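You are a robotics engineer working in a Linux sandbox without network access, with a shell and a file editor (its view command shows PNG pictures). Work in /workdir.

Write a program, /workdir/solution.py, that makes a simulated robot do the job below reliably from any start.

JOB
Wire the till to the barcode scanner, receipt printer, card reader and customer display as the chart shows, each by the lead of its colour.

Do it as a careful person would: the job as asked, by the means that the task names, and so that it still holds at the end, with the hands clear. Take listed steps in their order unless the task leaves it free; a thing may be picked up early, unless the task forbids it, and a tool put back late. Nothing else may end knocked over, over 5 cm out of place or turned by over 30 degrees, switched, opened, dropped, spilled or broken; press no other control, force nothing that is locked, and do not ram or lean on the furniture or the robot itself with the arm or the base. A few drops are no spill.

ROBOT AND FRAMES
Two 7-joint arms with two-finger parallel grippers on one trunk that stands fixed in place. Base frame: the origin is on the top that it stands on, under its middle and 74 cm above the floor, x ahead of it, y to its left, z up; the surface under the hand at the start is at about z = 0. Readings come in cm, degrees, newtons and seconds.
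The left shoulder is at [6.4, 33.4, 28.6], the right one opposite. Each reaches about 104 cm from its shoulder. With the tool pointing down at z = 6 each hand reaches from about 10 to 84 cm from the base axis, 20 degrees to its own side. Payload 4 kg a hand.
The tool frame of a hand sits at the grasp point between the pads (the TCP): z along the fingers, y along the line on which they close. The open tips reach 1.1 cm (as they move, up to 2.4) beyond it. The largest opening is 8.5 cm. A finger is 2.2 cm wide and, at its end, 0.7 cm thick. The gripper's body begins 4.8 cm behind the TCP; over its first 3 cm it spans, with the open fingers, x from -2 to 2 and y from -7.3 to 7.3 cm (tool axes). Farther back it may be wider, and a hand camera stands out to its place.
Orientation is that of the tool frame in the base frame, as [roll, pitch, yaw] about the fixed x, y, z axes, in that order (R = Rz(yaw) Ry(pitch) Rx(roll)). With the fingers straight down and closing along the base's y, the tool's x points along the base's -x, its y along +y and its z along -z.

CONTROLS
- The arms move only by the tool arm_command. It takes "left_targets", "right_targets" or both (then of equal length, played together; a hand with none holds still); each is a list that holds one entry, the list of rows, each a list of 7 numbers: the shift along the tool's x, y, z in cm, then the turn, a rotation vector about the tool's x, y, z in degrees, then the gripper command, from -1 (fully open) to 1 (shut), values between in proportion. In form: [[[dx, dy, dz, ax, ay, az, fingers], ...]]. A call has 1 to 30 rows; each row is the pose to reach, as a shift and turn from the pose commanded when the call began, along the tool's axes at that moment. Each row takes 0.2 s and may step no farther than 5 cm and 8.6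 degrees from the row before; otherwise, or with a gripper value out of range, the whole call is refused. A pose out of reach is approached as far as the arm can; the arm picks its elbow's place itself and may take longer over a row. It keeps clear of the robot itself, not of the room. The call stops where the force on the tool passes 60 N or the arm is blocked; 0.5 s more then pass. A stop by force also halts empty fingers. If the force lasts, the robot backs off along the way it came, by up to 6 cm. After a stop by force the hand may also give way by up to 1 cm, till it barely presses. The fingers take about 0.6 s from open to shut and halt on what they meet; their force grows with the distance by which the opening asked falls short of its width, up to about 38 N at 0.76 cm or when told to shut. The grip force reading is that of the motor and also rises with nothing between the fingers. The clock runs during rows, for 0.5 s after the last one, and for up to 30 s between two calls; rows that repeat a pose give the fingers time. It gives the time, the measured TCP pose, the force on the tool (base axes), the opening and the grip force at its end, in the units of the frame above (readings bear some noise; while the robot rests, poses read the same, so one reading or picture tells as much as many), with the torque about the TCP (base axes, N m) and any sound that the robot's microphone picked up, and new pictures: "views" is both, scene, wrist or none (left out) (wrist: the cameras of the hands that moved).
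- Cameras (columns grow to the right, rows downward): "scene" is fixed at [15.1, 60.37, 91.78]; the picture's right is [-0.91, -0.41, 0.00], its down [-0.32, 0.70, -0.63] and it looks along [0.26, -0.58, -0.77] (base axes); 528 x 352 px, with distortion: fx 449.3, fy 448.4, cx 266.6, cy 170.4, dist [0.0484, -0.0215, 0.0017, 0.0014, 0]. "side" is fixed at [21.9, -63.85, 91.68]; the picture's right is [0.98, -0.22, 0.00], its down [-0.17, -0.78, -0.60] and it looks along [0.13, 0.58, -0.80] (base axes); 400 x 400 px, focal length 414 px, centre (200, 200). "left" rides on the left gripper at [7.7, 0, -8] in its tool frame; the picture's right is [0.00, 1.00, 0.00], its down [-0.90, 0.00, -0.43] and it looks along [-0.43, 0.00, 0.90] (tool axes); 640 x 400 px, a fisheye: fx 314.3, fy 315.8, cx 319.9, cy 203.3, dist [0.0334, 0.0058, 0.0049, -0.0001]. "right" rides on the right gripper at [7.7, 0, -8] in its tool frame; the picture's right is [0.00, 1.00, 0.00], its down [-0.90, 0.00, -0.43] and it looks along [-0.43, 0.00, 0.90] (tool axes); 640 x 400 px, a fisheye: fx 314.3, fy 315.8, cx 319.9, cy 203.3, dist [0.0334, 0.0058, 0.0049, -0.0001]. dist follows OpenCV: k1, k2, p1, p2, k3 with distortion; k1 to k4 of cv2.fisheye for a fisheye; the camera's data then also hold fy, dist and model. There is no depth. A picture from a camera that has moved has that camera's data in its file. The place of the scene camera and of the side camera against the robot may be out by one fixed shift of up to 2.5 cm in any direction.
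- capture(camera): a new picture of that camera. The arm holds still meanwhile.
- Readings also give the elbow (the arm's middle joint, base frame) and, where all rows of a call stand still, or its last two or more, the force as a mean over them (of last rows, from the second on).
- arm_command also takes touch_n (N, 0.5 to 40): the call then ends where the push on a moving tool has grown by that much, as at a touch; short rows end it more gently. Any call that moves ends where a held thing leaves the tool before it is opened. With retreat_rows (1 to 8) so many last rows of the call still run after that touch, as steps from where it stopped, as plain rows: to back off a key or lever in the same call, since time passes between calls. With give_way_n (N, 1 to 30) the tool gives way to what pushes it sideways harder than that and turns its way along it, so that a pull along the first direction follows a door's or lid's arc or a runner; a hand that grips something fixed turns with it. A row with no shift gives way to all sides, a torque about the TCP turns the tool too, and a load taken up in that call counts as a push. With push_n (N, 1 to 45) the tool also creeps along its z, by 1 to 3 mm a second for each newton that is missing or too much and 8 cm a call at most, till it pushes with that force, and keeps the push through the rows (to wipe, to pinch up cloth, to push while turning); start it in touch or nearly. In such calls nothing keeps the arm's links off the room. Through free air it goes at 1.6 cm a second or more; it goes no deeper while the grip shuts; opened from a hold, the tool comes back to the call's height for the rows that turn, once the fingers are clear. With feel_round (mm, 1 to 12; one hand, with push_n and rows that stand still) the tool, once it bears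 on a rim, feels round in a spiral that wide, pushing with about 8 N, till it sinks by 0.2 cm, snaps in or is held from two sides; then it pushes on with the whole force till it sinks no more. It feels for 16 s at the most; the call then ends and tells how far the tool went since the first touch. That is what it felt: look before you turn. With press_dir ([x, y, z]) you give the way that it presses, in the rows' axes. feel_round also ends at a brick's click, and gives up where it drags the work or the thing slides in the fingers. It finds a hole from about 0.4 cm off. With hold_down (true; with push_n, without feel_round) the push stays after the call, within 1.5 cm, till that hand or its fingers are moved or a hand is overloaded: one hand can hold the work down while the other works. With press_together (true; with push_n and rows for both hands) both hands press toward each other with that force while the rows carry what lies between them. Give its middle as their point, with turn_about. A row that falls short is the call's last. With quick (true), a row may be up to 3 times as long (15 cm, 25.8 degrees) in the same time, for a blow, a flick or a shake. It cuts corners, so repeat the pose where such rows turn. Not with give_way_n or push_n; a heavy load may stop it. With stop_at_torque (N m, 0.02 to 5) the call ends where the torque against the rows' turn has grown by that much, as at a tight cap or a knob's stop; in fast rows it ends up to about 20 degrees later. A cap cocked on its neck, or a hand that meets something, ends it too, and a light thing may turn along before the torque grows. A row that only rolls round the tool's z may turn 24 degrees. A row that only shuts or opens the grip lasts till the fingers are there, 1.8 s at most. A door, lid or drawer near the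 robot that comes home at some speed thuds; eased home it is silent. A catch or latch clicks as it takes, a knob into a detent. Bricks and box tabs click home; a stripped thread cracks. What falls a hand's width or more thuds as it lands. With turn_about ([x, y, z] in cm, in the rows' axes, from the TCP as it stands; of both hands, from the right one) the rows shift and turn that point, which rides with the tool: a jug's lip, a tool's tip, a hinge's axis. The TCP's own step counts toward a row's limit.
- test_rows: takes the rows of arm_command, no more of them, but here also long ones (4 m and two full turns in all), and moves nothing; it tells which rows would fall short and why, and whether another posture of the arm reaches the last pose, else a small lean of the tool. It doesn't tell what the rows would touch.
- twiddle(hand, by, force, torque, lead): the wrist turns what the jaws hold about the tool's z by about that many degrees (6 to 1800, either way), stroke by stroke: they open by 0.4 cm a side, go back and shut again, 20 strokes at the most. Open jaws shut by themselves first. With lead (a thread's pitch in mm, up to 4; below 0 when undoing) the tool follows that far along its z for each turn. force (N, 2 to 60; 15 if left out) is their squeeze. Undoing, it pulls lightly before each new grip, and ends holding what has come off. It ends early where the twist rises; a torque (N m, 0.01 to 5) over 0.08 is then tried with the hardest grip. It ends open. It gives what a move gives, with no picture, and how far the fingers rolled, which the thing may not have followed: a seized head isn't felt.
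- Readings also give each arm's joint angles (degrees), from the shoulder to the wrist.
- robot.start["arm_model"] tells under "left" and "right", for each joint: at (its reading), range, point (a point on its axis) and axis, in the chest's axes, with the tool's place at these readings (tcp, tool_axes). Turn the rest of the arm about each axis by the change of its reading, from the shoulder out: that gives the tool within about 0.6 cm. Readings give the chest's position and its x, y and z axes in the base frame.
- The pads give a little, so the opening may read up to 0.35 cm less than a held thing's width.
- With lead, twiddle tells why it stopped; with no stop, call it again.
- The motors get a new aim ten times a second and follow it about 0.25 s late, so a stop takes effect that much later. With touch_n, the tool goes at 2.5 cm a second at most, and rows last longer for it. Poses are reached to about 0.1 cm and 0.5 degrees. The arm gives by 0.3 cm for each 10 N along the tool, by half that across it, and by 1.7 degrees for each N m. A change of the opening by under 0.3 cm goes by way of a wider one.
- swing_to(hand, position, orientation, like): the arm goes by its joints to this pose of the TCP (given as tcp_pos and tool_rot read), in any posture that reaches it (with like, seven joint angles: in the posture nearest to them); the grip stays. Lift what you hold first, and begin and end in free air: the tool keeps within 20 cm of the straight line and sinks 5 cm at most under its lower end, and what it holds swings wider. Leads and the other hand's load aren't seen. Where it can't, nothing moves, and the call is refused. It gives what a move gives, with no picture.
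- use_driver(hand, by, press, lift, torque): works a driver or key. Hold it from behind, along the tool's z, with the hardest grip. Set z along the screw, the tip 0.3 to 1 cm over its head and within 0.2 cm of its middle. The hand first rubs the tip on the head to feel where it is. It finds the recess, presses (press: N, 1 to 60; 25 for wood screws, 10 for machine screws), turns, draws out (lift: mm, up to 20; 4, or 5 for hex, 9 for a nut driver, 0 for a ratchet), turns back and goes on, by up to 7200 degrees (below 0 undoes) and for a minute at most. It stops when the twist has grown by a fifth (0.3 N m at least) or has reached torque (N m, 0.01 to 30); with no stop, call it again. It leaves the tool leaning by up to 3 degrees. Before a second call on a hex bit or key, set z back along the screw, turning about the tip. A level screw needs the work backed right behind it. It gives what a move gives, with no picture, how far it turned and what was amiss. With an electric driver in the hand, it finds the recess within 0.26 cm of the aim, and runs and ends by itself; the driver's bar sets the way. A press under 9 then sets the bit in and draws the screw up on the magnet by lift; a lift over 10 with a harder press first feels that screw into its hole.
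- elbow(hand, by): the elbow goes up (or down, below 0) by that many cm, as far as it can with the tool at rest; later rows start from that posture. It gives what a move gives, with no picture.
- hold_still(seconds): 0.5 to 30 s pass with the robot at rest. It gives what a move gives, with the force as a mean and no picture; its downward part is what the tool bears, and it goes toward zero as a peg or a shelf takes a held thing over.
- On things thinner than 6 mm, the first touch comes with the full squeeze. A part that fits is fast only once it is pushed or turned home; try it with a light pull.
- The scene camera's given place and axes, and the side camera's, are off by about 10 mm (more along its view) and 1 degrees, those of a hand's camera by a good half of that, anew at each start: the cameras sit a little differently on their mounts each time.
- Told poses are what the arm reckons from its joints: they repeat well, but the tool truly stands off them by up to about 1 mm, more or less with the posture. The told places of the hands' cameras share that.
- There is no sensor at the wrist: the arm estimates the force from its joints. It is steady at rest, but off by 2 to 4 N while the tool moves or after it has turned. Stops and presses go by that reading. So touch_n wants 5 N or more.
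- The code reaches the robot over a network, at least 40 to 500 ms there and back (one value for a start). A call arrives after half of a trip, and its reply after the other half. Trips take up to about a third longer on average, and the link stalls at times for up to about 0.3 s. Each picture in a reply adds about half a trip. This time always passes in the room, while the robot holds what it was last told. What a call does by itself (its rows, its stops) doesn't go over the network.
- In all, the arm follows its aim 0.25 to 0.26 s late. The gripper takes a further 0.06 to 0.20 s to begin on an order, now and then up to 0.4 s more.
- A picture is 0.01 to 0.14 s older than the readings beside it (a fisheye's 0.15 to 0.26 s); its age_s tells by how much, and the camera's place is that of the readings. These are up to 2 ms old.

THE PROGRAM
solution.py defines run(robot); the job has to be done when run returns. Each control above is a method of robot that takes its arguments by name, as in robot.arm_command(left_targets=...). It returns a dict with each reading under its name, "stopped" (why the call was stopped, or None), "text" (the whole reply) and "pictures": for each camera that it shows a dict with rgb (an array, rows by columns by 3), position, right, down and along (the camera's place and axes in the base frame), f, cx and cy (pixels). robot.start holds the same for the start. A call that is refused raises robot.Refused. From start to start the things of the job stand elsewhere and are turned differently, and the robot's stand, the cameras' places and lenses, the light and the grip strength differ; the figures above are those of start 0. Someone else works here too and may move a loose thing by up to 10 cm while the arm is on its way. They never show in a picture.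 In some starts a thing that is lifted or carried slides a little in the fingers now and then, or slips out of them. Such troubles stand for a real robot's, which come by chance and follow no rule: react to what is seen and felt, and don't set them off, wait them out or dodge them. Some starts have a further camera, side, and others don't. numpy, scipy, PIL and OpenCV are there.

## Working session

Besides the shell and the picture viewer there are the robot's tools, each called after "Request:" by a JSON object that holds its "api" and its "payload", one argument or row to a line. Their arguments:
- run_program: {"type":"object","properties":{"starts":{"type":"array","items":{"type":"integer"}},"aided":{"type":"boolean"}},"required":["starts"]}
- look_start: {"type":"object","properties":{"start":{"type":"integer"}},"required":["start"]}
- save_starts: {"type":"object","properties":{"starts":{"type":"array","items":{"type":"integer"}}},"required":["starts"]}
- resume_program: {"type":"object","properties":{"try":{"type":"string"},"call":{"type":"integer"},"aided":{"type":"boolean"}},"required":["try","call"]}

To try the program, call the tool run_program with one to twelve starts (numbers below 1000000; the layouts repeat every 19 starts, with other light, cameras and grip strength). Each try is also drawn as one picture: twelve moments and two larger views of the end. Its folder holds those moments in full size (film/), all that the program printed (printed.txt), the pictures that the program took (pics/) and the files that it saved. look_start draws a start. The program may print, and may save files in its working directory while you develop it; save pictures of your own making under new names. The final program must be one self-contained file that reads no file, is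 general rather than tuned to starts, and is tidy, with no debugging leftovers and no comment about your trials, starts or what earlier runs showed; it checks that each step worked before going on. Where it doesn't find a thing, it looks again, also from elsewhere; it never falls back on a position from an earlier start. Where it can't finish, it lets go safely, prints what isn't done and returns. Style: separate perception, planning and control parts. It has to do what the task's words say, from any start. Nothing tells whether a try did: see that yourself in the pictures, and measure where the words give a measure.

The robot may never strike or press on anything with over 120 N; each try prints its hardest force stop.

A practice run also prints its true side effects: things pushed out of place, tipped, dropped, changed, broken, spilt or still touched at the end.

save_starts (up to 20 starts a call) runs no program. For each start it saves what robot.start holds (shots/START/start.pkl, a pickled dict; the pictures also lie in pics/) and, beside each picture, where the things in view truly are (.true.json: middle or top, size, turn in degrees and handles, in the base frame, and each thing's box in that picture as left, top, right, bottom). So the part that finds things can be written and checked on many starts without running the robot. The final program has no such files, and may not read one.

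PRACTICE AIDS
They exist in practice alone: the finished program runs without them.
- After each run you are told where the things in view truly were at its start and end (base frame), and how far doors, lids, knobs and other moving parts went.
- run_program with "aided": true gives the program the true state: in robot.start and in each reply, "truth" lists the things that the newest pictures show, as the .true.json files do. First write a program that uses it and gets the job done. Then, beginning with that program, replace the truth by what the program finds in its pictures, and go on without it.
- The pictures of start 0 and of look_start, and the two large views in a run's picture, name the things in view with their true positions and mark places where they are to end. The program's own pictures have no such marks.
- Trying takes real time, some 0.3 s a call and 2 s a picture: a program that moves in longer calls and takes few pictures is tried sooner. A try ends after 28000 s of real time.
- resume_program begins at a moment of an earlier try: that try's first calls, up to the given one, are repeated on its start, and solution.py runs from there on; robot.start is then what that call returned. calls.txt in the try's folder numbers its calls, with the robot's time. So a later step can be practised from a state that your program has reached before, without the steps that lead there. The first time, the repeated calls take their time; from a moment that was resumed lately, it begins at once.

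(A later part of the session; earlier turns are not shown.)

```bash
cd /workdir; cat src/h_arms* src/e_bench*
```

```text
# ======================================================================================
# Control: the arms
# ======================================================================================

WIDE_OPEN = 8.54


class Setback(Exception):
    """A step that didn't work out; the job goes on from a fresh look."""


class Rig:
    """The robot: its two arms, its latest readings and what it has heard."""

    def __init__(self, robot):
        self.robot, self.reply, self.sounds = robot, robot.start, []
        self.arms = {hand: Arm(self, hand) for hand in HANDS}

    def call(self, control, **arguments):
        """Runs a control; True if it ran to its end."""
        try:
            self.reply = getattr(self.robot, control)(**arguments)
        except self.robot.Refused as refusal:
            raise Setback(f"{control} was refused: {refusal}") from None
        self.sounds.append(str(self.reply.get("heard") or ""))
        return not self.reply["stopped"]

    @property
    def joints(self):
        return {hand: arm.joints for hand, arm in self.arms.items()}

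    def take(self, task):
        """The assigned arm, brought to the start of its route, with the other one out of the way."""
        arm, idle = self.arms[task.hand], self.arms[other_hand(task.hand)]
        if min(SIDE[task.hand] * (pose.p[1] - idle.pose.p[1]) for pose in [arm.pose, *task.route]) < 32.0:
            idle.park()
        arm.travel(task.route[0], task.joints)
        return arm

    def look_from(self, *poses):
        """A view from the first of the poses that a hand can get to; None if there is no such pose."""
        routes = ([at_height(pose, max(pose.p[2], TRAVEL_HEIGHT)), pose] for pose in poses)
        for task in filter(None, (assign(route, self.joints) for route in routes)):
            with suppress(Setback):
                arm = self.take(task)
                if task.route[1].p[2] < TRAVEL_HEIGHT:
                    arm.reach(task.route[1], rest=0)
                return arm.look()
        return None


class Arm:
    def __init__(self, rig, hand):
        self.rig, self.hand = rig, hand
        self.asked_opening = WIDE_OPEN
        self.camera = None

    def reading(self, name):
        return self.rig.reply[f"{self.hand}_{name}"]

    @property
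    def pose(self):
        axes = Rotation.from_euler("xyz", self.reading("tool_rot"), degrees=True).as_matrix()
        return Pose(np.array(self.reading("tcp_pos"), float), axes)

    @property
    def joints(self):
        return np.array(self.reading("joint angles"), float)

    @property
    def opening(self):
        return self.reading("width")

    def move(self, goal=None, opening=None, step=2.0, rest=2, **options):
        """Straight to the goal, step cm a row, then rest rows still. False if it was stopped."""
        if opening is not None:
            self.asked_opening = opening
        fingers = float(np.clip(1.0 - 2.0 * self.asked_opening / WIDE_OPEN, -1.0, 1.0))
        way = np.zeros(6) if goal is None else self.pose.step_to(goal)
        count = max(np.linalg.norm(way[:3]) / step, np.linalg.norm(way[3:]) / 6.0, goal is not None)
        count = int(min(np.ceil(count), 30 - rest))
        shares = [k / count for k in range(1, count + 1)] + [1.0] * rest
        rows = [[*map(float, way * share), fingers] for share in shares]
        return self.rig.call("arm_command", **{f"{self.hand}_targets": [rows], "views": "none", **options})

    def reach(self, goal, **options):
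        """A move that has to arrive."""
        if not self.move(goal, **options) or np.linalg.norm(self.pose.p - goal.p) > 1.0:
            raise Setback(f"the {self.hand} hand was held up on its way")

    def swing_to(self, pose, joints):
        """Into a posture by the joints. False if the robot finds no way there."""
        angles = Rotation.from_matrix(pose.R).as_euler("xyz", degrees=True)
        try:
            arrived = self.rig.call("swing_to", hand=self.hand, position=pose.p.tolist(),
                                    orientation=angles.tolist(), like=joints.tolist())
        except Setback as why:
            print("  swing refused", why, self.hand, self.pose.p.round(), self.joints.round(), pose.p.round(), joints.round())
            return False
        if not arrived:
            raise Setback(f"the {self.hand} arm was stopped: {self.rig.reply['stopped']}")
        return True

    def swing(self, poses, chain):
        """Along planned postures, in as few swings as keep the tool near its way; straight where it can't swing."""
        for pose, joints, following in zip(poses, chain, [*chain[1:], None]):
            if following is None or np.abs(following - self.joints)[:6].max() > 45.0:
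                if not self.swing_to(pose, joints):
                    self.reach(pose, step=3.0, rest=0)

    def carry(self, goals, then):
        """Takes what the hand holds to the first goal from which it can go on to then."""
        for goal in goals:
            route = line(self.pose, goal) + [goal]
            chain, cost = plan_postures(self.hand, route + line(goal, then), start=self.joints)
            if np.isfinite(cost):
                return self.swing(route, chain[:len(route)])
        self.reach(goals[0], step=3.0)

    def close_on(self, tool, grasp):
        """Comes down round what lies at the tool's pose, and shuts the fingers on it, on a plug gently at first."""
        self.reach(backed(tool, APPROACH), opening=grasp.opening, step=3.0)
        self.move(tool, step=0.5, touch_n=10.0)
        if tool.local(self.pose.p)[2] < -0.45:
            raise Setback(f"the {self.hand} fingers came down on something")
        for opening in [grasp.width - 0.3] * grasp.on_body + [0.0]:
            if not self.move(opening=opening, rest=1):
                self.release()
                raise Setback(f"the {self.hand} fingers were stopped as they shut")

    def holds(self, width):
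        return abs(self.opening - width) < 0.14

    def release(self):
        self.move(opening=self.opening + 1.2, rest=1)

    def rise(self, z=TRAVEL_HEIGHT):
        if self.pose.p[2] < z - 1.0:
            self.move(at_height(self.pose, z), step=4.0, rest=0)

    def travel(self, goal, joints=None):
        """Takes the empty hand to a goal at travel height or above; it changes posture at a hub."""
        self.rise()
        route = line(self.pose, goal) + [goal] * 2
        chain, cost = plan_postures(self.hand, route, start=self.joints, end=joints, spin=True)
        if np.isfinite(cost):
            return self.swing(route, chain)
        for hub in hub_poses(self.hand):
            route = through(hub, goal)
            chain, cost = plan_postures(self.hand, route, near=self.joints, end=joints, spin=True)
            if np.isfinite(cost):
                self.rise(hub.p[2] - 6.0)
                lean = Rotation.align_vectors(hub.R[:, 2], self.pose.R[:, 2])[0].as_matrix()
                self.move(Pose(hub.p, lean @ self.pose.R), step=4.0, rest=0)
                if self.swing_to(hub, chain[0]):
                    return self.swing(route, chain)
        raise Setback(f"the {self.hand} hand can't get to {goal.p.round()}")

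    def park(self):
        """Out to its own side, turned whichever way is least trouble."""
        spot = on_side(self.hand, PARK)
        if np.linalg.norm(self.pose.p - spot) > 3.0:
            self.rise()
            goals = [tool_pose(spot, heading) for heading in range(0, 360, 45)]
            self.travel(min(goals, key=lambda g: plan_postures(self.hand, line(self.pose, g), start=self.joints)[1]))

    def picture(self):
        self.move(views="wrist")
        return self.rig.reply["pictures"][self.hand]

    def look(self):
        return View(self.picture(), self.camera, self.opening)

# ======================================================================================
# Perception: what is known of the desk
# ======================================================================================

def seated_pose(socket, short=0.0):
    """The pose of a plug that is home in the socket, or short of it by so much."""
    return level_pose(socket.p - (socket.shape.length / 2 + short) * ahead(socket.heading), socket.heading)


def combined(old, new):
    """Two measurements of one socket as one."""
    best, other = sorted((old, new), key=lambda s: s.error)
    share = best.error ** 2 / (best.error ** 2 + other.error ** 2)
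    return replace(best, p=best.p + share * (other.p - best.p), views=old.views + new.views,
                   heading=best.heading + share * float(wrap(other.heading - best.heading)),
                   tint=np.average([old.tint, new.tint], axis=0, weights=[len(old.views), len(new.views)]))


class Bench:
    """The sockets and plugs seen so far, and which socket each end of each lead belongs in."""

    def __init__(self):
        self.sockets = []       # all that were seen, before they are told apart
        self.ports = {}         # (colour, TILL or DEVICE) -> Socket
        self.filled = set()     # the ports that hold their plug
        self.plugs = []         # the loose plugs
        self.drapes = {}        # colour -> a place where that lead lies over an appliance
        self.missed = []        # the plugs that a close look didn't confirm
        self.shifts = Counter()  # colour -> how often that lead was shifted since it was last plugged in
        self.tried = []         # where the fingers have shifted or missed a plug

    def note_sockets(self, view):
        for socket in find_sockets(view):
            twins = [s for s in self.sockets if np.linalg.norm(s.p - socket.p) < 2.5]
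            self.sockets = [s for s in self.sockets if s not in twins] + [reduce(combined, twins, socket)]

    def stands_alone(self, socket):
        return all(other is socket or np.linalg.norm(other.p - socket.p) > 7.5 for other in self.sockets)

    def till_sockets(self):
        """The sockets that stand close together on one front, with that front's heading."""
        close = [s for s in self.sockets if not self.stands_alone(s)]

        def row_of(socket):
            places = seated_pose(socket).local([s.p for s in close]) - (socket.shape.length / 2, 0.0, 0.0)
            return [s for s, (x, y, _) in zip(close, places) if abs(x) < 0.8 + 0.06 * abs(y) and abs(y) < 21.0]

        row = max(map(row_of, close), key=len, default=[])
        if len(row) < len(COLOURS):
            return row
        row = sorted(row, key=lambda s: s.error)[:len(COLOURS)]
        points = np.array([s.p for s in row])
        normal = np.linalg.svd(points[:, :2] - points[:, :2].mean(axis=0))[2][1]
        normal *= np.sign(normal @ ahead(row[0].heading)[:2])
        return [replace(s, heading=float(np.degrees(np.arctan2(normal[1], normal[0])))) for s in row]

    def device_socket(self, colour):
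        matching = (s for s in self.sockets if s.stripe == colour)
        return min(matching, key=lambda s: (not self.stands_alone(s), s.error), default=None)

    def row(self):
        """The till's sockets and then the devices' own, once all eight are found; before that, none."""
        till, devices = self.till_sockets(), [self.device_socket(colour) for colour in COLOURS]
        if None in devices or Counter(s.shape for s in till) != Counter(SHAPES.values()):
            return []
        return till + devices if min(np.linalg.norm(t.p - d.p) for t, d in product(till, devices)) > 2.5 else []

    def lookalikes(self):
        """The sockets that only their labels tell apart, from right to left."""
        row = self.row()
        return sorted((s for s in row if sum(other.shape == s.shape for other in row) > 2), key=lambda s: s.p[1])

    def work_out_wiring(self, margin):
        """Pairs each device with the till's socket that bears the same word. False if not by that margin."""
        row = self.row()
        till, devices, words = row[:len(COLOURS)], row[len(COLOURS):], {s: label_of(s) for s in row}
        ranking = sorted(((sum(likeness(words[t], words[d]) for t, d in zip(order, devices)), order)
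                          for order in permutations(till)
                          if all(t.shape == d.shape for t, d in zip(order, devices))), key=lambda r: -r[0])
        print("wiring", [round(r[0], 2) for r in ranking])
        if not row or ranking[0][0] - ranking[1][0] < margin:
            return False
        for colour, socket, device in zip(COLOURS, ranking[0][1], devices):
            self.ports[colour, TILL], self.ports[colour, DEVICE] = socket, device
        self.plugs = [plug for plug in self.plugs if self.before_row(plug.pose.p, plug.view)]
        return True

    def note_drapes(self):
        views = {view for socket in self.ports.values() for view in socket.views}
        for colour in COLOURS:
            places = [place for view, socket in product(views, self.ports.values())
                      for place in draped_on(view, socket, colour)]
            if len(places) > 15:
                self.drapes[colour] = np.median(places, axis=0)

    def open_ports(self, colour=None):
        return [port for port in self.ports if port not in self.filled and colour in (None, port[0])]

    def refresh(self, port, view):
        """Measures a port's socket anew. False if it isn't seen about where it was; a moved device is followed."""
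        old = self.ports[port]

        def matches(socket):
            return (socket.shape == old.shape and np.linalg.norm(socket.p - old.p) < 2.5
                    or (socket.stripe, DEVICE) == port)

        seen = measure_socket(view, old) or next(filter(matches, find_sockets(view)), None)
        if seen is None:
            return False
        moved = np.linalg.norm(seen.p - old.p)
        self.ports[port] = combined(old, seen) if moved < 0.4 else seen
        if port[1] == TILL and moved < 0.8:
            self.ports[port] = replace(self.ports[port], heading=old.heading)
        return moved < 2.5

    def follow_plug(self, port, view):
        """Follows a device that was moved with its plug in it; a view from elsewhere has to bear that out."""
        socket = self.ports[port]
        fits = [fit_plug([view], guess, ON_DESK) for guess in plug_guesses(view, port[0], SOCKET_HEIGHT)
                if np.linalg.norm(guess.pose.p - socket.p) < 7.0 and abs(wrap(guess.pose.heading - socket.heading)) < 40.0]
        plug = max(fits, key=lambda fit: fit.score, default=None)
        if plug is not None and plug.score > DOUBTFUL:
            self.ports[port] = replace(socket, p=plug.pose.carry((plug.shape.length / 2, 0, 0)), heading=plug.pose.heading)

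    def blocks(self, with_plugs):
        """Boxes on the desk that cover the appliances and the seated plugs: (frame, half sizes)."""
        for (colour, end), socket in self.ports.items():
            width, setback, height = TILL_OUTLINE if end == TILL else DEVICE_OUTLINES[colour]
            frame = level_pose(socket.p * (1, 1, 0) + DEPTH * ahead(socket.heading), socket.heading)
            yield frame, (DEPTH, width / 2, FRONT_HEIGHT)
            yield frame, (DEPTH - setback, width / 2, height)
            if with_plugs and (colour, end) in self.filled:
                shape = socket.shape
                yield frame, (DEPTH + shape.length + BOOT[0] + 0.5, shape.width / 2, SOCKET_HEIGHT + shape.height / 2)

    def clearance(self, points, with_plugs=True):
        """The least distance of the points from the appliances and the seated plugs; negative inside."""
        least = np.inf
        for frame, half in self.blocks(with_plugs):
            beyond = np.abs(frame.local(points)) - half
            least = min(least, np.min(np.linalg.norm(np.maximum(beyond, 0.0), axis=-1)
                                      + np.minimum(beyond.max(axis=-1), 0.0)))
        return least

    def before_row(self, point, view=None):
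        """Whether a point lies on the robot's side of the appliances' backs, in none and seen through none of them."""
        if not self.ports:
            return True
        till = self.ports[COLOURS[0], TILL]
        return ((point - till.p) @ ahead(till.heading) < 10.0 and self.clearance(point[None], False) > 0.0
                and (view is None or self.clearance(np.linspace(point, view.pose.p, 30), False) > -1.0))

    def within_lead(self, colour, point):
        """Whether a lead's loose plug can be taken to the point without pulling at its other one."""
        return all(np.linalg.norm(point - self.ports[port].p) < LEAD_REACH for port in self.filled if port[0] == colour)

    def note_plugs(self, view, lenient=False):
        """Takes in the loose plugs that the view shows, and forgets those that it should have shown.

        A doubtful outline counts only where a plug was before, or when lenient.
        """
        for colour in COLOURS:
            known = [plug for plug in self.plugs if plug.colour == colour]
            seats = [seated_pose(self.ports[port]) for port in self.filled if port[0] == colour]
            fits, kept = find_plugs(view, colour), []
            sure = [plug for plug in fits if plug.score > SURE]
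            hidden = [plug for plug in known if not shows(view, plug)]
            doubtful = [plug for plug in fits if SURE >= plug.score > DOUBTFUL
                        and (lenient or any(overlapping(plug, old) for old in known))]
            for plug in sure + hidden + doubtful:
                if (self.before_row(plug.pose.p, plug.view) and not any(overlapping(plug, other) for other in kept)
                        and (plug in hidden or not any(in_line(view, plug.pose.p, seat) for seat in seats))):
                    kept.append(plug)
            limit = 2 - len(seats) if self.ports else None
            self.plugs = [plug for plug in self.plugs if plug.colour != colour] + kept[:limit]

    def suppose_plug(self, views, colour):
        """Notes a plug that can't be made out: at the spot where its cable most plainly comes to an end."""
        spots = [(spot, view) for view in views for spot in cable_spots(view, colour) if self.before_row(spot.p, view)]
        points = np.array([spot.p for spot, _ in spots])
        seats = [self.ports[port].p for port in self.filled if port[0] == colour]

        def doubt(spot):
            x, y, _ = spot.local(points).T
            along = (np.abs(y) < np.abs(x)) & (np.abs(x) < 6.0)
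            return (np.sum(along & (x > 0.5)) / (1.0 + np.sum(along & (x < 0.0))) + 1.0 / (1.0 + np.sum(along & (x < 0.0)))
                    + 9.0 * any(np.linalg.norm(spot.p - p) < 9.0 for p in seats) + 0.3 * self.misses(colour, spot.p))

        if spots:
            spot, view = min(spots, key=lambda s: doubt(s[0]))
            self.plugs.append(Plug(colour, spot.nudged([1.5, 0, SHAPES[colour].height / 2, 0, 0, 0]), view=view))

    def misses(self, colour, point):
        """How often a plug of this colour was expected near this place and then not made out."""
        return sum(plug.colour == colour and np.linalg.norm(plug.pose.p - point) < 4.0 for plug in self.missed)

    def buried(self, plug):
        """Whether a plug that a close look didn't confirm is likely to lie there under other leads."""
        misses, alone = self.misses(plug.colour, plug.pose.p), all(other.colour != plug.colour for other in self.plugs)
        return misses > 2 or alone and (plug.score == 0.0 or misses > 1)

    def forget(self, plug):
        self.plugs = [other for other in self.plugs if not (other.colour == plug.colour and overlapping(other, plug))]

    def tries(self, point):
        """How often the fingers have worked at this place without getting a plug ready."""
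        return sum(np.linalg.norm((point - tried)[:2]) < 0.8 for tried in self.tried)


def shows(view, plug):
    """Whether the view has the plug's place in plain sight."""
    corners = plug.pose.carry(np.concatenate(plug_parts(plug.shape)))
    return view.distance(plug.pose.p) < 36.0 and view.sees(corners).all()


def in_line(view, point, seat):
    """Whether a point lies on the camera's line of sight to a plug at the seat."""
    rays = seat.carry(grid(np.arange(-2.4, 1.5, 0.6), [0.0], [0.0])) - view.pose.p
    return np.min(np.linalg.norm(np.cross(point - view.pose.p, rays), axis=1) / np.linalg.norm(rays, axis=1)) < 1.5


def seating_gap(view, socket, colour):
    """How far the plug stands out of its socket; None if the view shows no plug there."""
    seat = seated_pose(socket)
    plug = fit_plug([view], Plug(colour, seat), (0.8, 0.5, 0.03, 0.0, 1.0, 3.0))
    return -seat.local(plug.pose.p)[0] if plug.score > DOUBTFUL else None
```

```bash
cd /workdir; cat src/g_grasps*
```

```text
# ======================================================================================
# Planning: grasps
# ======================================================================================

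TRAVEL_HEIGHT, LIFT_HEIGHT, CLOSE_HEIGHT = 18.0, 12.0, 8.5      # of the TCP; the last is for a close look
APPROACH = 3.3                                  # the fingers go the last stretch to a grasp along themselves
STATIONS = (-0.35, -0.1, -0.7, -1.0, -1.3)      # of the pads along a plug that is to be plugged in
FOOT_ROOM = 18.0                                # no plug is laid down nearer to the robot's axis
CROWDED = 0.12                                  # cm2 of other things that a grasp may disregard


@dataclass
class Grasp:
    """Where the pads close: a level frame on the desk, with x along what they grip."""
    frame: Pose
    width: float
    opening: float
    crowding: float = 0.0
    tilt: tuple = (0.0, 0.0)    # the hand's roll about that x, and its lean toward it

    @property
    def on_body(self):
        return self.width > 2 * BOOT[1]

    @property
    def tool(self):
        """The tips reach nearly to the desk, but pass over any cables that lie beside a plug's body."""
        if any(self.tilt):
            tips = self.frame.nudged([0.0, 0.0, 0.65 * self.width, *self.tilt, 0.0])
            tool = tips @ tool_pose(finger_reach(self.width) * UP, 0.0)
            lowest = tool.carry(hand_outline(self.opening))[:, 2].min()
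            return backed(tool, (lowest - 0.1) / tool.R[2, 2])
        gap = 0.07 if not self.on_body else 0.2 if self.crowding < CROWDED else min(0.5, self.width / 3)
        return tool_pose(self.frame.p + (finger_reach(self.width) + gap) * UP, self.frame.heading)


def footprint(plug, along=0.0):
    return level_pose(plug.pose.p * (1, 1, 0) + along * ahead(plug.pose.heading), plug.pose.heading)


def body_grasps(plug, stations=STATIONS):
    """The grasps by which a plug can be plugged in, the best first."""
    width = plug.shape.width
    return [Grasp(footprint(plug, station), width, width + slack) for slack in (1.6, 1.1, 0.75) for station in stations]


def handling_grasps(plug, cable):
    """All grasps by which a plug can be moved about, the best first: its body, its boot, its cable."""
    rear = [Grasp(frame, 2 * CABLE_RADIUS, opening) for frame in cable for opening in (2.4, 1.6)]
    return body_grasps(plug) + rear[:4] + body_grasps(plug, (0.6, 1.2, 1.8, -1.8)) + rear[4:]


def tugging_grasps(view, colour, point):
    """Grasps on those stretches of a cable that run toward a point, the nearest first."""
    ways = [(spot.local(point)[:2], spot) for spot in cable_spots(view, colour)]
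    toward = sorted(((x + 2.0 * abs(y), spot) for (x, y), spot in ways if 4.5 < x < 18.0 and abs(y) < 0.7 * x),
                    key=lambda way: way[0])
    return [Grasp(spot, 2 * CABLE_RADIUS, opening) for _, spot in toward for opening in (2.4, 2.0, 1.6)]


@cache
def hand_outline(opening):
    """Points on the edges of the fingers, the gripper's body and its camera, in the tool frame."""
    half, tip = opening / 2, finger_reach(opening)
    z, x, y = np.array([(-24.0, 4.6, 4.6), (-9.5, 4.0, 4.6), (-9.0, 2.0, 6.7), (-7.2, 2.0, max(6.7, half + 3.0)),
                        (tip - 5.1, 1.9, half + 3.15), (tip - 4.3, 1.4, half + 2.8), (tip - 3.3, 1.1, half + 1.5),
                        (tip, 1.1, half + 0.75)]).T
    zs = np.r_[np.arange(z[0], -9.0, 2.0), np.arange(-9.0, tip, 0.5), tip]
    body = [np.column_stack([a * np.interp(zs, z, x), b * np.interp(zs, z, y), zs])
            for a, b in grid([-1, 1], [-1, -0.5, 0, 0.5, 1])]
    return np.concatenate(body + [grid([5.0, 7.5, 10.0], [-2.3, 0.0, 2.3], [-12.0, -9.0, -6.5])])


def room(bench, tools, opening):
    """How clear of the appliances and the seated plugs the hand stays in all of these poses."""
    return bench.clearance(np.concatenate([tool.carry(hand_outline(opening)) for tool in tools]))


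def cornered(bench, plug):
    return not any(room(bench, [grasp.tool], grasp.opening) > 0.25 for grasp in body_grasps(plug))


def neighbours(bench, plug):
    """Points all over the other loose plugs."""
    points = [np.zeros((0, 3))]
    for other in bench.plugs:
        if other.colour != plug.colour or not overlapping(other, plug):
            body, boot, tip = plug_parts(other.shape)
            points.append(other.pose.carry(np.concatenate([body, body * (0.3, 1.0, 1.0), boot, tip])))
    return np.concatenate(points)


def any_within(points, frame, half_length, half_width):
    return bool(np.any(np.all(np.abs(frame.local(points)[:, :2]) < (half_length, half_width), axis=1)))


def taken_area(views, frame, xs, ys, ignored=None, fine=True):
    """How much of a patch of desk no view shows to be clear; the ignored plug or colour counts as clear."""
    dx, dy, zs = (0.2, 0.12, np.arange(0.15, 2.6, 0.3)) if fine else (0.3, 0.3, (0.2, 0.7))
    points = frame.carry(grid(np.arange(*xs, dx), np.arange(*ys, dy), zs))
    taken = np.ones(len(points), bool)
    for view in views:
        uv = view.project(points)
        thing = remap(view.things, uv) > 0.5
        if ignored is not None:
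            mask = view.near_colour[ignored] if ignored in COLOURS else silhouette(view, ignored, 1.25)
            thing &= remap(mask, uv) < 0.15
        taken &= thing | (remap(view.free, uv) < 0.99)
    return taken.reshape(-1, len(zs)).any(axis=1).sum() * dx * dy


def crowding(views, grasp, plug):
    """The area of things where the fingers come down, and of what they aren't meant to hold where they close."""
    half, xs = grasp.opening / 2, (-PAD_HALF - 0.2, PAD_HALF + 0.21)
    inner, own = (min(grasp.width / 2 + 0.25, half - 0.1), plug) if grasp.on_body else (0.0, plug.colour)
    return sum(taken_area(views, grasp.frame, xs, sorted(side * np.array(ys)), ignored)
               for side in (-1, 1) for ys, ignored in (((half - 0.05, half + 0.9), None), ((inner, half), own)))


def rated(bench, views, plug, grasps):
    """Those of the grasps for which the hand has room, each with its cost."""
    others, across = neighbours(bench, plug), plug.pose.carry(grid(crossings(views[0], plug), [0.0], [0.0]))
    for rank, grasp in enumerate(grasps):
        if room(bench, [grasp.tool], grasp.opening) > 0.25:
            grasp = replace(grasp, crowding=crowding(views, grasp, plug))
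            barred = (any_within(others, grasp.frame, PAD_HALF + 0.1, grasp.opening / 2 + 0.9)
                      or any_within(across, grasp.frame, PAD_HALF + 0.2, 1.0))
            yield 0.005 * rank + max(grasp.crowding - CROWDED, 0.0) + 2.0 * barred + bench.tries(grasp.frame.p), grasp


def direct_grasp(bench, views, plug, slack=0.0):
    """The best grasp for plugging in; None if the plug had better be moved first, which counts less each time."""
    cost, grasp = min(rated(bench, views, plug, body_grasps(plug)), key=lambda r: r[0], default=(np.inf, None))
    return grasp if cost < 0.3 + 0.2 * bench.shifts[plug.colour] + slack and plug.score > SURE else None


def picking_way(grasp):
    return [backed(grasp.tool, APPROACH), grasp.tool, at_height(grasp.tool, LIFT_HEIGHT)]


def square_in_hand(tool, plug):
    """The plug in the tool's frame once the pads have centred it and turned it square to them."""
    x, _, z = tool.local(plug.pose.p)
    return Pose(np.array([x, 0.0, z]), turn([0.0, 180.0, 0.0]))


def rolled_grasp(bench, arm, plug, roll):
    """A grasp square to the sides of a plug that lies on its edge; None if the hand can't take one."""
    width = plug.shape.width
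    for station in STATIONS if abs(roll) < 65.0 else ():
        grasp = Grasp(footprint(plug, station), width, width + 0.6, tilt=(np.clip(roll + 8.0 * np.sign(roll), -38, 38), 0))
        way = through(at_height(arm.pose, CLOSE_HEIGHT), *picking_way(grasp))
        if room(bench, way, grasp.opening) > 0.2 and np.isfinite(plan_postures(arm.hand, way, start=arm.joints)[1]):
            return grasp
    return None


def trails(plug, grasp):
    """Whether the grasp is so far back on the cable that the plug hangs loose from it."""
    return np.linalg.norm(grasp.frame.p - plug.pose.p) > 4.0


def lift_off(plug, grasp):
    """The tool's first step off the desk; it draws back where the plug trails, or a lead lies on its front."""
    draw = trails(plug, grasp) or np.any(crossings(plug.view, plug) > plug.pose.local(grasp.frame.p)[0])
    return -3.0 * draw * ahead(grasp.frame.heading) + 1.2 * UP


# ======================================================================================
# Planning: routes, and the order of work
# ======================================================================================

def overhead_poses(plug):
    """The hand at travel height with its camera nearly straight above the plug, first in line with it."""
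    return [tool_pose(footprint(plug).p + 4.0 * ahead(heading) + TRAVEL_HEIGHT * UP, heading)
            for heading in plug.pose.heading + np.array([0.0, 90.0, -90.0, 180.0])]


def socket_view_pose(socket, aside=0.0, back=7.0, height=TRAVEL_HEIGHT, lean=0.0):
    """The hand before and above the socket, which it sees below its fingers."""
    spot = socket.p * (1, 1, 0) - back * ahead(socket.heading) + aside * leftward(socket.heading)
    return tool_pose(spot + height * UP, socket.heading, lean)


def next_row_view(bench, looked):
    """From where to look next along the row of appliances, as far as its line is known."""
    if not bench.sockets:
        return tool_pose((28.0, 0.0, 24.0), 35.0 * (len(looked) % 3 - 1), 10.0)
    best = min(bench.sockets, key=lambda s: s.error)
    row = replace(best, heading=float(np.median([s.heading for s in bench.sockets])))
    good = [seated_pose(row).local(s.p)[1] for s in bench.sockets if s.error < 0.12]
    known = [seated_pose(row).local(s.p)[1] for s in bench.sockets]
    before = [seated_pose(row).local(pose.p)[1] for pose in looked]

    def need(aside):
        unseen = min([abs(aside - y) for y in good] + [12.0])
        beyond = max(aside - max(known), min(known) - aside, 0.0)
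        return unseen - 0.7 * max(beyond - 10.0, 0.0) - sum(max(14.0 - abs(aside - y), 0.0) for y in before)

    return socket_view_pose(row, max(np.arange(-90.0, 91.0, 2.0), key=need), back=9.0, lean=15.0)


def till_front(bench):
    """A socket that stands for the middle of the till's front."""
    sockets = [bench.ports[colour, TILL] for colour in COLOURS]
    return replace(sockets[0], p=np.mean([socket.p for socket in sockets], axis=0))


def search_poses(bench):
    """Places from which to look down on the desk before the row, the likeliest first."""
    places = ((0, 10), (22, 10), (-22, 10), (10, 24), (-10, 24), (42, 10), (-42, 10), (30, 26), (-30, 26))
    return [socket_view_pose(till_front(bench), aside, back, 24.0, -12.0) for aside, back in places]


def plugging_route(plug, socket):
    """The tool's way from above the plug, down to it and on to the socket."""
    tool = body_grasps(plug)[0].tool
    home = seated_pose(socket) @ plug.pose.inverse() @ tool
    return through(overhead_poses(plug)[0], tool, at_height(tool, LIFT_HEIGHT), socket_view_pose(socket), home)


def undraping_route(bench, tool, place):
    """The way by which a held plug lifts its lead off the appliance at that place, and draws it clear."""
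    inward = ahead(till_front(bench).heading)
    spots = [place * (1, 1, 0) - back * inward for back in (12.0, 20.0)]
    return [Pose(spot * max(1.0, (FOOT_ROOM + 6.0) / np.linalg.norm(spot)) + 38.0 * UP, tool.R) for spot in spots]


def awkwardness(bench, plug):
    """How much trouble it looks to be to take the plug as it lies."""
    if cornered(bench, plug):
        return 4.0
    if direct_grasp(bench, [plug.view], plug) is not None:
        return 0.0
    grasps = handling_grasps(plug, trace_cable(plug.view, plug, length=6.0))
    return 1.5 + 1.5 * min([cost for cost, _ in rated(bench, [plug.view], plug, grasps)] + [2.0])


def task_cost(bench, plug, port, now):
    """How little it suits to put this plug into this port next.

    Half-done and draped leads come first, and the till before a device, which a pull on its lead would drag.
    """
    socket, colour = bench.ports[port], plug.colour
    seat, task = seated_pose(socket), assign(plugging_route(plug, socket), now)
    cost = 0.1 * min(task.cost if task else np.inf, 40.0) + 0.05 * np.linalg.norm(plug.pose.p - socket.p)
    cost += awkwardness(bench, plug) + 2.0 * (plug.score <= SURE) + 2.0 * (port[1] == DEVICE)
    cost -= 12.0 * (len(bench.open_ports(colour)) == 1) + 8.0 * (colour in bench.drapes)
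    filled = [bench.ports[c, end].p for c, end in bench.filled if end == TILL]
    cost += 1.5 * (min((np.linalg.norm(p - bench.ports[colour, TILL].p) for p in filled), default=0.0) > 8.0)
    far_end = bench.ports[colour, DEVICE if port[1] == TILL else TILL]
    for other in bench.plugs:
        x, y, _ = seat.local(other.pose.p)
        if other.colour != colour:
            cost += np.exp(-(y / 3.0) ** 2 - (x / 12.0) ** 2)
        elif other is not plug:
            cost += 1.0 * (plug.pose.local(other.pose.p)[1] * seat.local(far_end.p)[1] < 0.0)
            cost -= 2.5 * (bench.clearance(other.pose.p[None], False) < 7.0)
    return cost


# ======================================================================================
# Planning: moving a plug to where it can be taken
# ======================================================================================

@dataclass
class Manoeuvre:
    """A plug moved on the desk, in a grasp or, with none, raked by the shut fingers."""
    cost: float
    task: Assignment
    route: list
    grasp: Grasp
    result: Plug


def frames_round(frame, trailing):
    """Level frames near one; for a plug that trails behind its cable, only those that draw it back."""
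    ways = ([(180.0 + bend, bend) for bend in range(-60, 61, 20)] if trailing
            else product(range(0, 360, 30), (0.0, -35.0, 35.0)))
    return [frame.nudged([*distance * ahead(bearing), 0.0, 0.0, twist])
            for (bearing, twist), distance in product(ways, (4.0, 6.0, 8.0, 11.0, 14.0))]


def frames_before_till(bench):
    """Level frames all over the desk before the till, facing it."""
    front = till_front(bench)
    middle = level_pose(front.p * (1, 1, 0), front.heading)
    return [middle.nudged([x, y, 0, 0, 0, 0]) for x, y in grid(np.arange(-25.0, -8.0, 3.0), np.arange(-30.0, 31.0, 3.0))]


def clear_spots(bench, views, plug, grasp, frames, origin, margin=7.0):
    """Where the grasp could lay the plug down, the clearest and nearest to origin first: (grasp, plug) there."""
    others, spots = neighbours(bench, plug), []
    for frame in frames:
        grip, there = replace(grasp, frame=frame), replace(plug, pose=frame @ grasp.frame.inverse() @ plug.pose)
        if (bench.before_row(there.pose.p) and bench.within_lead(plug.colour, frame.p)
                and min(np.linalg.norm(there.pose.p), np.linalg.norm(frame.p) + 3.0) > FOOT_ROOM
                and room(bench, [grip.tool], grasp.opening) > 0.8 and room(bench, [body_grasps(there)[0].tool], 3.3) > 2.0):
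            way = origin.step_to(frame)
            cost = (taken_area(views, footprint(there), (-2.6, 2.8), (-2.4, 2.5), plug.colour, fine=False)
                    + taken_area(views, frame, (-1.4, 1.5), (-1.5, 1.6), plug.colour, fine=False)
                    + 0.3 * taken_area(views, footprint(there), (-1.8, 1.2), (-2.4, 2.5), fine=False)
                    + 6.0 * any_within(others, footprint(there), 3.5, 3.2) + 2.0 * bench.tries(there.pose.p)
                    + 0.03 * margin * max(margin - bench.clearance(there.pose.p[None], False), 0.0)
                    + 0.12 * np.linalg.norm(way[:3]) + 0.008 * abs(way[5]))
            spots.append((cost, grip, there))
    return [spot[1:] for spot in sorted(spots, key=lambda spot: spot[0])]


def plan_shift(bench, plug, grasps, socket, now):
    """The best way to lift a plug to where it can be taken to its socket, or to draw it clear by its cable."""
    views = [plug.view]
    grasps = sorted(rated(bench, views, plug, grasps), key=lambda r: r[0])
    reachable = (r for r in grasps if assign(through(at_height(r[1].tool, TRAVEL_HEIGHT), r[1].tool), now))
    for cost, grasp in islice(reachable, 6):
        trailing = trails(plug, grasp)
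        for frames in [frames_round(grasp.frame, trailing)] + [frames_before_till(bench)] * (not trailing):
            spots = clear_spots(bench, views, plug, grasp, frames, grasp.frame)
            useful = (spot for spot in spots[:60] if trailing or assign(plugging_route(spot[1], socket), now))
            for grip, there in islice(useful, 8):
                route, lift = [grasp.tool, grasp.tool.shifted(lift_off(plug, grasp))], 2.0 * UP
                if not trailing:
                    lift = np.clip(0.35 * np.linalg.norm(grip.frame.p - grasp.frame.p), 3.0, 10.0) * UP
                    route.append(route[-1].shifted(lift - UP))
                route += [grip.tool.shifted(lift), grip.tool]
                task = assign(through(at_height(route[0], TRAVEL_HEIGHT), *route), now)
                if task is not None and room(bench, through(*route, pace=2.0), grasp.width) > 0.2:
                    return Manoeuvre(cost, task, route, grasp, there)
    return None


def plan_rake(bench, plug, now):
    """The best way to scrape a plug away from a front with the shut fingers; None if there is none."""
    socket = min(bench.ports.values(), key=lambda s: np.linalg.norm(s.p - plug.pose.p))
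    inward, options = ahead(socket.heading), []
    pull = -np.clip(8.0 - bench.clearance(plug.pose.p[None], False), 3.0, 7.0) * inward
    spots = [(footprint(plug, x).p, r) for x, r in ((0.0, plug.shape.width / 2), (-2.5, BOOT[2]), (1.8, 0.5))]
    spots += [(frame.p, CABLE_RADIUS) for frame in trace_cable(plug.view, plug)[1:12:2]]
    for (rank, (spot, radius)), short in product(enumerate(spots), np.arange(0.0, 1.6, 0.15)):
        tips = spot + (radius + PAD_HALF + 0.25 - short) * inward + 0.3 * UP
        start = tool_pose(tips, socket.heading, 10.0).nudged([0, 0, -finger_reach(0.0), 0, 0, 0])
        if room(bench, line(start.shifted(-0.1 * pull), start.shifted(pull), pace=1.0), 0.0) > 0.15:
            swept = taken_area([plug.view], level_pose(spot, socket.heading), (-4.0, 2.8), (-1.0, 1.0), plug.colour)
            options.append((0.3 + 0.6 * short + 0.04 * rank + 0.05 * swept + bench.tries(start.p), start))
    for cost, start in sorted(options, key=lambda option: option[0])[:6]:
        route = [start, start.shifted(pull)]
        task = assign(through(at_height(start, TRAVEL_HEIGHT), *route), now)
        if task is not None:
            return Manoeuvre(cost, task, route, None, replace(plug, pose=plug.pose.shifted(0.7 * pull)))
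    return None


def plan_manoeuvre(bench, plug, socket, now):
    options = [plan_shift(bench, plug, handling_grasps(plug, trace_cable(plug.view, plug)), socket, now),
               plan_rake(bench, plug, now) if cornered(bench, plug) else None]
    best = min(filter(None, options), key=lambda manoeuvre: manoeuvre.cost, default=None)
    return best or plan_tug(bench, plug.view, plug.colour, plug.pose.p, now)


def plan_tug(bench, view, colour, point, now):
    """The best way to draw a lead by its cable away from a point; None if there is none."""
    there = Plug(colour, level_pose(point * (1, 1, 0), 0.0), view=view)
    return plan_shift(bench, there, tugging_grasps(view, colour, point), None, now)


def plan_laying(bench, view, load, margin):
    """The tool's way to a clear spot near the hand on which to lay its load, and the plug there."""
    arm = load.arm
    below = level_pose(arm.pose.p * (1, 1, 0), tool_heading(arm.pose))
    for frames in [below] + frames_round(below, False), frames_before_till(bench):
        for grip, there in clear_spots(bench, [view], load.plug, load.grasp, frames, below, margin)[:40]:
            route = [at_height(grip.tool, TRAVEL_HEIGHT), grip.tool.shifted(2.5 * UP), grip.tool]
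            way = through(arm.pose, *route)
            if room(bench, way, grip.opening) > 0.5 and np.isfinite(plan_postures(arm.hand, way, start=arm.joints)[1]):
                return route, there
    return None


# ======================================================================================
# Planning: turning over a plug that lies on its narrow side
# ======================================================================================

@dataclass
class Handover:
    """The hands meet in the air, a quarter turn apart about the plug: the giver at offer, the taker at take."""
    giver: Assignment
    offer: Pose
    taker: Assignment
    take: Pose


def handover_grasps(plug):
    """The giver's grasp, which leans out over the plug's tip, and the taker's as it would be on the desk."""
    width, height = plug.shape.width, plug.shape.height
    return (Grasp(footprint(plug, 1.2), height, height + 1.4, tilt=(0.0, 25.0)),
            Grasp(footprint(plug, -1.0), width, width + 1.2))


def plan_handover(bench, plug, socket, now):
    """The best way to pass the plug to a hand that can take it to the socket; None if there is none."""
    (grasp, hold), options = handover_grasps(plug), []
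    down = [at_height(grasp.tool, TRAVEL_HEIGHT), *picking_way(grasp)]
    held = plug.pose.inverse() @ hold.tool
    places = grid((24.0, 30.0, 36.0), np.arange(-20.0, 21.0, 10.0), (-30.0, 0.0, 30.0))
    for (giver, taker), (x, y, heading) in product(permutations(HANDS), places):
        meeting = level_pose((x, y, 15.0), heading).nudged([0.0, 0.0, 0.0, -45.0 * SIDE[taker], 0.0, 0.0])
        offer, take = meeting @ rolled(plug, -90.0 * SIDE[taker]).pose.inverse() @ grasp.tool, meeting @ held
        if (bench.within_lead(plug.colour, meeting.p) and room(bench, down, grasp.opening) > 0.25
                and room(bench, [offer, take], hold.opening) > 3.0):
            giving = assign(through(*down, offer, backed(offer, 12.0)), {giver: now[giver]})
            taking = giving and assign(through(backed(take, 12.0), take, socket_view_pose(socket),
                                               seated_pose(socket) @ held), {taker: now[taker]})
            if taking is not None:
                cost = giving.cost + taking.cost + 0.1 * np.linalg.norm(meeting.p - plug.pose.p)
                options.append((cost, Handover(giving, offer, taking, take)))
    return min(options, key=lambda option: option[0])[1] if options else None
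```

```bash
cd /workdir; cat src/a_head* src/f_kin*
```

```text
"""Wire a till to its four devices with the coloured leads that lie in front of them.

Lengths are in cm, angles in degrees, forces in N. A heading is a direction on the desk,
counted from the base's x toward its y.
"""
from collections import Counter
from contextlib import suppress
from dataclasses import dataclass, field, replace
from functools import cache, cached_property, reduce
from itertools import combinations, islice, permutations, product

import cv2
import numpy as np
from scipy import ndimage
from scipy.optimize import least_squares
from scipy.spatial.transform import Rotation
from scipy.special import ndtr

HANDS = ("left", "right")
TILL, DEVICE = "till", "device"     # the two ends of a lead
UP = np.array([0.0, 0.0, 1.0])


# ======================================================================================
# Geometry and the parts' dimensions
# ======================================================================================

@dataclass(frozen=True)
class Shape:
    """A type of plug and its hole. The plug's origin is the middle of its body, x toward the tip."""
    length: float
    width: float
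    height: float
    tip: float
    hole: tuple
    round: bool = False


FLAT = Shape(2.6, 1.7, 1.1, 1.0, (1.33, 0.58))
BLOCK = Shape(2.6, 1.6, 1.4, 1.4, (1.32, 0.92))
BARREL = Shape(2.6, 1.2, 1.2, 1.1, (0.68, 0.68), round=True)
SHAPES = {"red": FLAT, "yellow": FLAT, "blue": BLOCK, "green": BARREL}
COLOURS = tuple(SHAPES)
BOOT = (1.1, 0.42, 0.26)        # strain relief: length, radius at the body and at the cable
CABLE_RADIUS = 0.2
LEAD_REACH = 45.0               # how far apart the two plugs of a lead may be taken
SOCKET_HEIGHT = 2.8
PLATE = (3.22, 2.49)
STRIPE = (3.4, 0.62, -1.78)     # a device's colour stripe: width, height, middle under the hole
FRONT_HEIGHT, DEPTH = 6.1, 14.0
# What stands round a socket: its width, and the setback and height of its tall part.
TILL_OUTLINE = (7.8, 6.5, 19.5)
DEVICE_OUTLINES = {"red": (8.5, 3.0, 13.2), "yellow": (12.5, 2.5, 9.5),
                   "blue": (9.5, 1.5, 8.1), "green": (10.5, 3.0, 14.6)}
PAD_HALF = 1.1


def wrap(angle):
    return (np.asarray(angle, float) + 180.0) % 360.0 - 180.0


def ahead(heading):
    return np.array([np.cos(np.radians(heading)), np.sin(np.radians(heading)), 0.0])


def leftward(heading):
    return ahead(heading + 90.0)


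def turn(rotvec):
    return Rotation.from_rotvec(rotvec, degrees=True).as_matrix()


def grid(*axes):
    return np.stack(np.meshgrid(*axes, indexing="ij"), -1).reshape(-1, len(axes))


@dataclass(frozen=True)
class Pose:
    """A frame: its origin p and its axes as the columns of R."""
    p: np.ndarray
    R: np.ndarray

    def __matmul__(self, other):
        return Pose(self.p + self.R @ other.p, self.R @ other.R)

    def inverse(self):
        return Pose(-self.R.T @ self.p, self.R.T)

    def carry(self, points):
        return np.asarray(points) @ self.R.T + self.p

    def local(self, points):
        return (np.asarray(points) - self.p) @ self.R

    def shifted(self, by):
        return Pose(self.p + by, self.R)

    def nudged(self, step):
        """Moved by a shift and a rotation vector, both in the frame's own axes."""
        return self @ Pose(np.asarray(step[:3], float), turn(step[3:]))

    def step_to(self, other):
        d = self.inverse() @ other
        return np.r_[d.p, Rotation.from_matrix(d.R).as_rotvec(degrees=True)]

    @property
    def heading(self):
        return float(np.degrees(np.arctan2(self.R[1, 0], self.R[0, 0])))


def level_pose(p, heading):
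    return Pose(np.asarray(p, float), turn([0.0, 0.0, heading]))


def at_height(pose, z):
    return pose.shifted((z - pose.p[2]) * UP)


def tool_pose(p, heading, lean=0.0):
    """Fingers down (leant forward by lean), with the camera behind them looking along heading."""
    return Pose(np.asarray(p, float), turn([0.0, 0.0, heading]) @ turn([0.0, 180.0 - lean, 0.0]))


def backed(tool, by):
    """The tool drawn back along its fingers."""
    return tool.shifted(-by * tool.R[:, 2])


def tool_heading(pose):
    return float(wrap(pose.heading + 180.0))


def finger_reach(opening):
    """How far the finger tips stand beyond the TCP; they swing on links."""
    link = 5.715
    return 2.35 - link + np.sqrt(link ** 2 - (opening / 2 - 0.6) ** 2)


# ======================================================================================
# Planning: postures of the arms
# ======================================================================================

SIDE = {"left": 1.0, "right": -1.0}
SHOULDER = np.array([6.0, 33.0, 28.6])
UPPER_ARM, FOREARM, WRIST_TO_TCP = 42.08, 31.43, 30.95
JOINT_LOW = np.array([-175.0, -126.0, -175.0, 2.0, -175.0, -117.0, -175.0])
JOINT_HIGH = np.array([175.0, 126.0, 175.0, 145.0, 175.0, 117.0, 175.0])
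SWIVELS = np.arange(-50.0, 71.0, 5.0)       # of the elbow about the line from shoulder to wrist; + is outward
PARK = (24.0, 58.0, 30.0)                   # for the left hand, as are the places to change posture at
HUBS = ((41.0, 18.0, 31.0), (32.0, 62.0, 31.0), (46.0, 36.0, 34.0))


def on_side(hand, point):
    return np.asarray(point, float) * (1.0, SIDE[hand], 1.0)


def other_hand(hand):
    return HANDS[1 - HANDS.index(hand)]


def hub_poses(hand):
    """Poses in which the wrist is nearly straight, so that the tool stays close by while the posture changes."""
    for place, spin in product(HUBS, (90.0, -90.0)):
        x, y, _ = on_side(hand, place - SHOULDER)
        yield tool_pose(on_side(hand, place), np.degrees(np.arctan2(y, x)), 40.0).nudged([0, 0, 0, 0, 0, spin])


def mirrored(joints, bend):
    """The same posture with a bending joint folded the other way and its neighbours turned round."""
    joints = joints.copy()
    joints[:, bend] *= -1.0
    joints[:, [bend - 1, bend + 1]] += 180.0
    return wrap(joints)


def postures(hand, pose):
    """All joint angles that reach the pose, and for each a cost that grows near the joints' limits."""
    side, shoulder = SIDE[hand], on_side(hand, SHOULDER)
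    wrist = pose.p - WRIST_TO_TCP * pose.R[:, 2]
    span = np.linalg.norm(wrist - shoulder)
    if (not UPPER_ARM - FOREARM < span < UPPER_ARM + FOREARM
            or np.linalg.norm((pose.p - on_side(other_hand(hand), PARK))[:2]) < 20.0):
        return np.zeros((1, 7)), np.full(1, np.inf)
    axis = (wrist - shoulder) / span
    up = UP - axis[2] * axis
    up /= np.linalg.norm(up)
    along = (UPPER_ARM ** 2 - FOREARM ** 2 + span ** 2) / (2 * span)
    swivel = np.radians(SWIVELS)[:, None]
    elbow = shoulder + along * axis + np.sqrt(UPPER_ARM ** 2 - along ** 2) * (
        np.cos(swivel) * up + side * np.sin(swivel) * np.cross(up, axis))
    frame, angles = Rotation.identity(len(SWIVELS)), []
    for link in (elbow - shoulder, wrist - elbow, pose.R[:, 2]):
        x, y, z = frame.apply(link, inverse=True).T
        angles += [np.arctan2(y, x), np.arctan2(np.hypot(x, y), z)]
        frame = frame * Rotation.from_euler("ZY", np.column_stack(angles[-2:]))
    x, y, _ = frame.apply(-pose.R[:, 0], inverse=True).T
    joints = np.degrees(np.column_stack(angles + [np.arctan2(y, x)])) * (-side, 1, side, 1, side, 1, side)
    for bend in (1, 5):
        joints = np.concatenate([joints, mirrored(joints, bend)])
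    margin = np.minimum(joints - JOINT_LOW, JOINT_HIGH - joints) * (1, 1, 1, 2.5, 1, 1, 1)
    cost = np.sum(np.maximum(25.0 - margin, 0.0) ** 2, axis=1) / 100.0 + np.tile((SWIVELS - 10.0) ** 2 / 2500.0, 4)
    from_post = np.linalg.norm(np.linspace(elbow, wrist, 5)[..., :2], axis=-1).min(axis=0)
    allowed = (margin.min(axis=1) > 7.0) & np.tile((elbow[:, 2] > 32.0) & (from_post > 12.0), 4)
    return joints, np.where(allowed, cost, np.inf)


def plan_postures(hand, poses, start=None, near=None, end=None, spin=False):
    """The cheapest unbroken chain of postures through the poses, and its cost (inf if there is none).

    It joins on to the joint angles start and end, or else begins as close to near as is cheap.
    With spin, the hand may turn the long way round, as only an empty one can.
    """
    stages = [postures(hand, pose) for pose in poses]
    if start is not None:
        stages.insert(0, (np.array([start]), np.zeros(1)))
    if end is not None:
        stages[-1] = (np.array([end]), np.zeros(1))
    total, choices = stages[0][1], []
    if near is not None:
        total = total + 0.01 * np.abs(stages[0][0] - near).sum(axis=1)
    for (before, _), (after, cost) in zip(stages, stages[1:]):
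        change = np.abs(after[:, None] - before[None]) * (1, 1, 1, 1, 1, 1, 0.15 if spin else 1)
        totals = total + np.where(change.max(axis=2) < 60.0, np.sum(change ** 2, axis=2) / 2500.0, np.inf)
        choices.append(totals.argmin(axis=1))
        total = totals.min(axis=1) + cost
    picks = [total.argmin()]
    for choice in reversed(choices):
        picks.insert(0, choice[picks[0]])
    return [joints[pick] for (joints, _), pick in zip(stages, picks)][-len(poses):], float(total.min())


def line(start, goal, pace=12.0):
    """Poses along the straight way, from the first after the start up to the goal."""
    way = start.step_to(goal)
    count = int(np.ceil(max(1.0, np.linalg.norm(way[:3]) / pace, np.linalg.norm(way[3:]) / (2.5 * pace))))
    return [start.nudged(way * k / count) for k in range(1, count + 1)]


def through(*poses, pace=12.0):
    """The straight ways from each pose to the next as one list, the first pose included."""
    return [poses[0]] + [pose for a, b in zip(poses, poses[1:]) for pose in line(a, b, pace)]


@dataclass
class Assignment:
    """A hand for a route, and the posture to begin it in."""
    hand: str
    route: list
    joints: np.ndarray
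    cost: float


def assign(route, now):
    """The hand that best follows the route, given both arms' joint angles now; None if neither can."""
    plans = {hand: plan_postures(hand, route, near=now[hand]) for hand in now}
    hand = min(plans, key=lambda h: plans[h][1])
    chain, cost = plans[hand]
    return Assignment(hand, route, chain[0], cost) if np.isfinite(cost) else None
```

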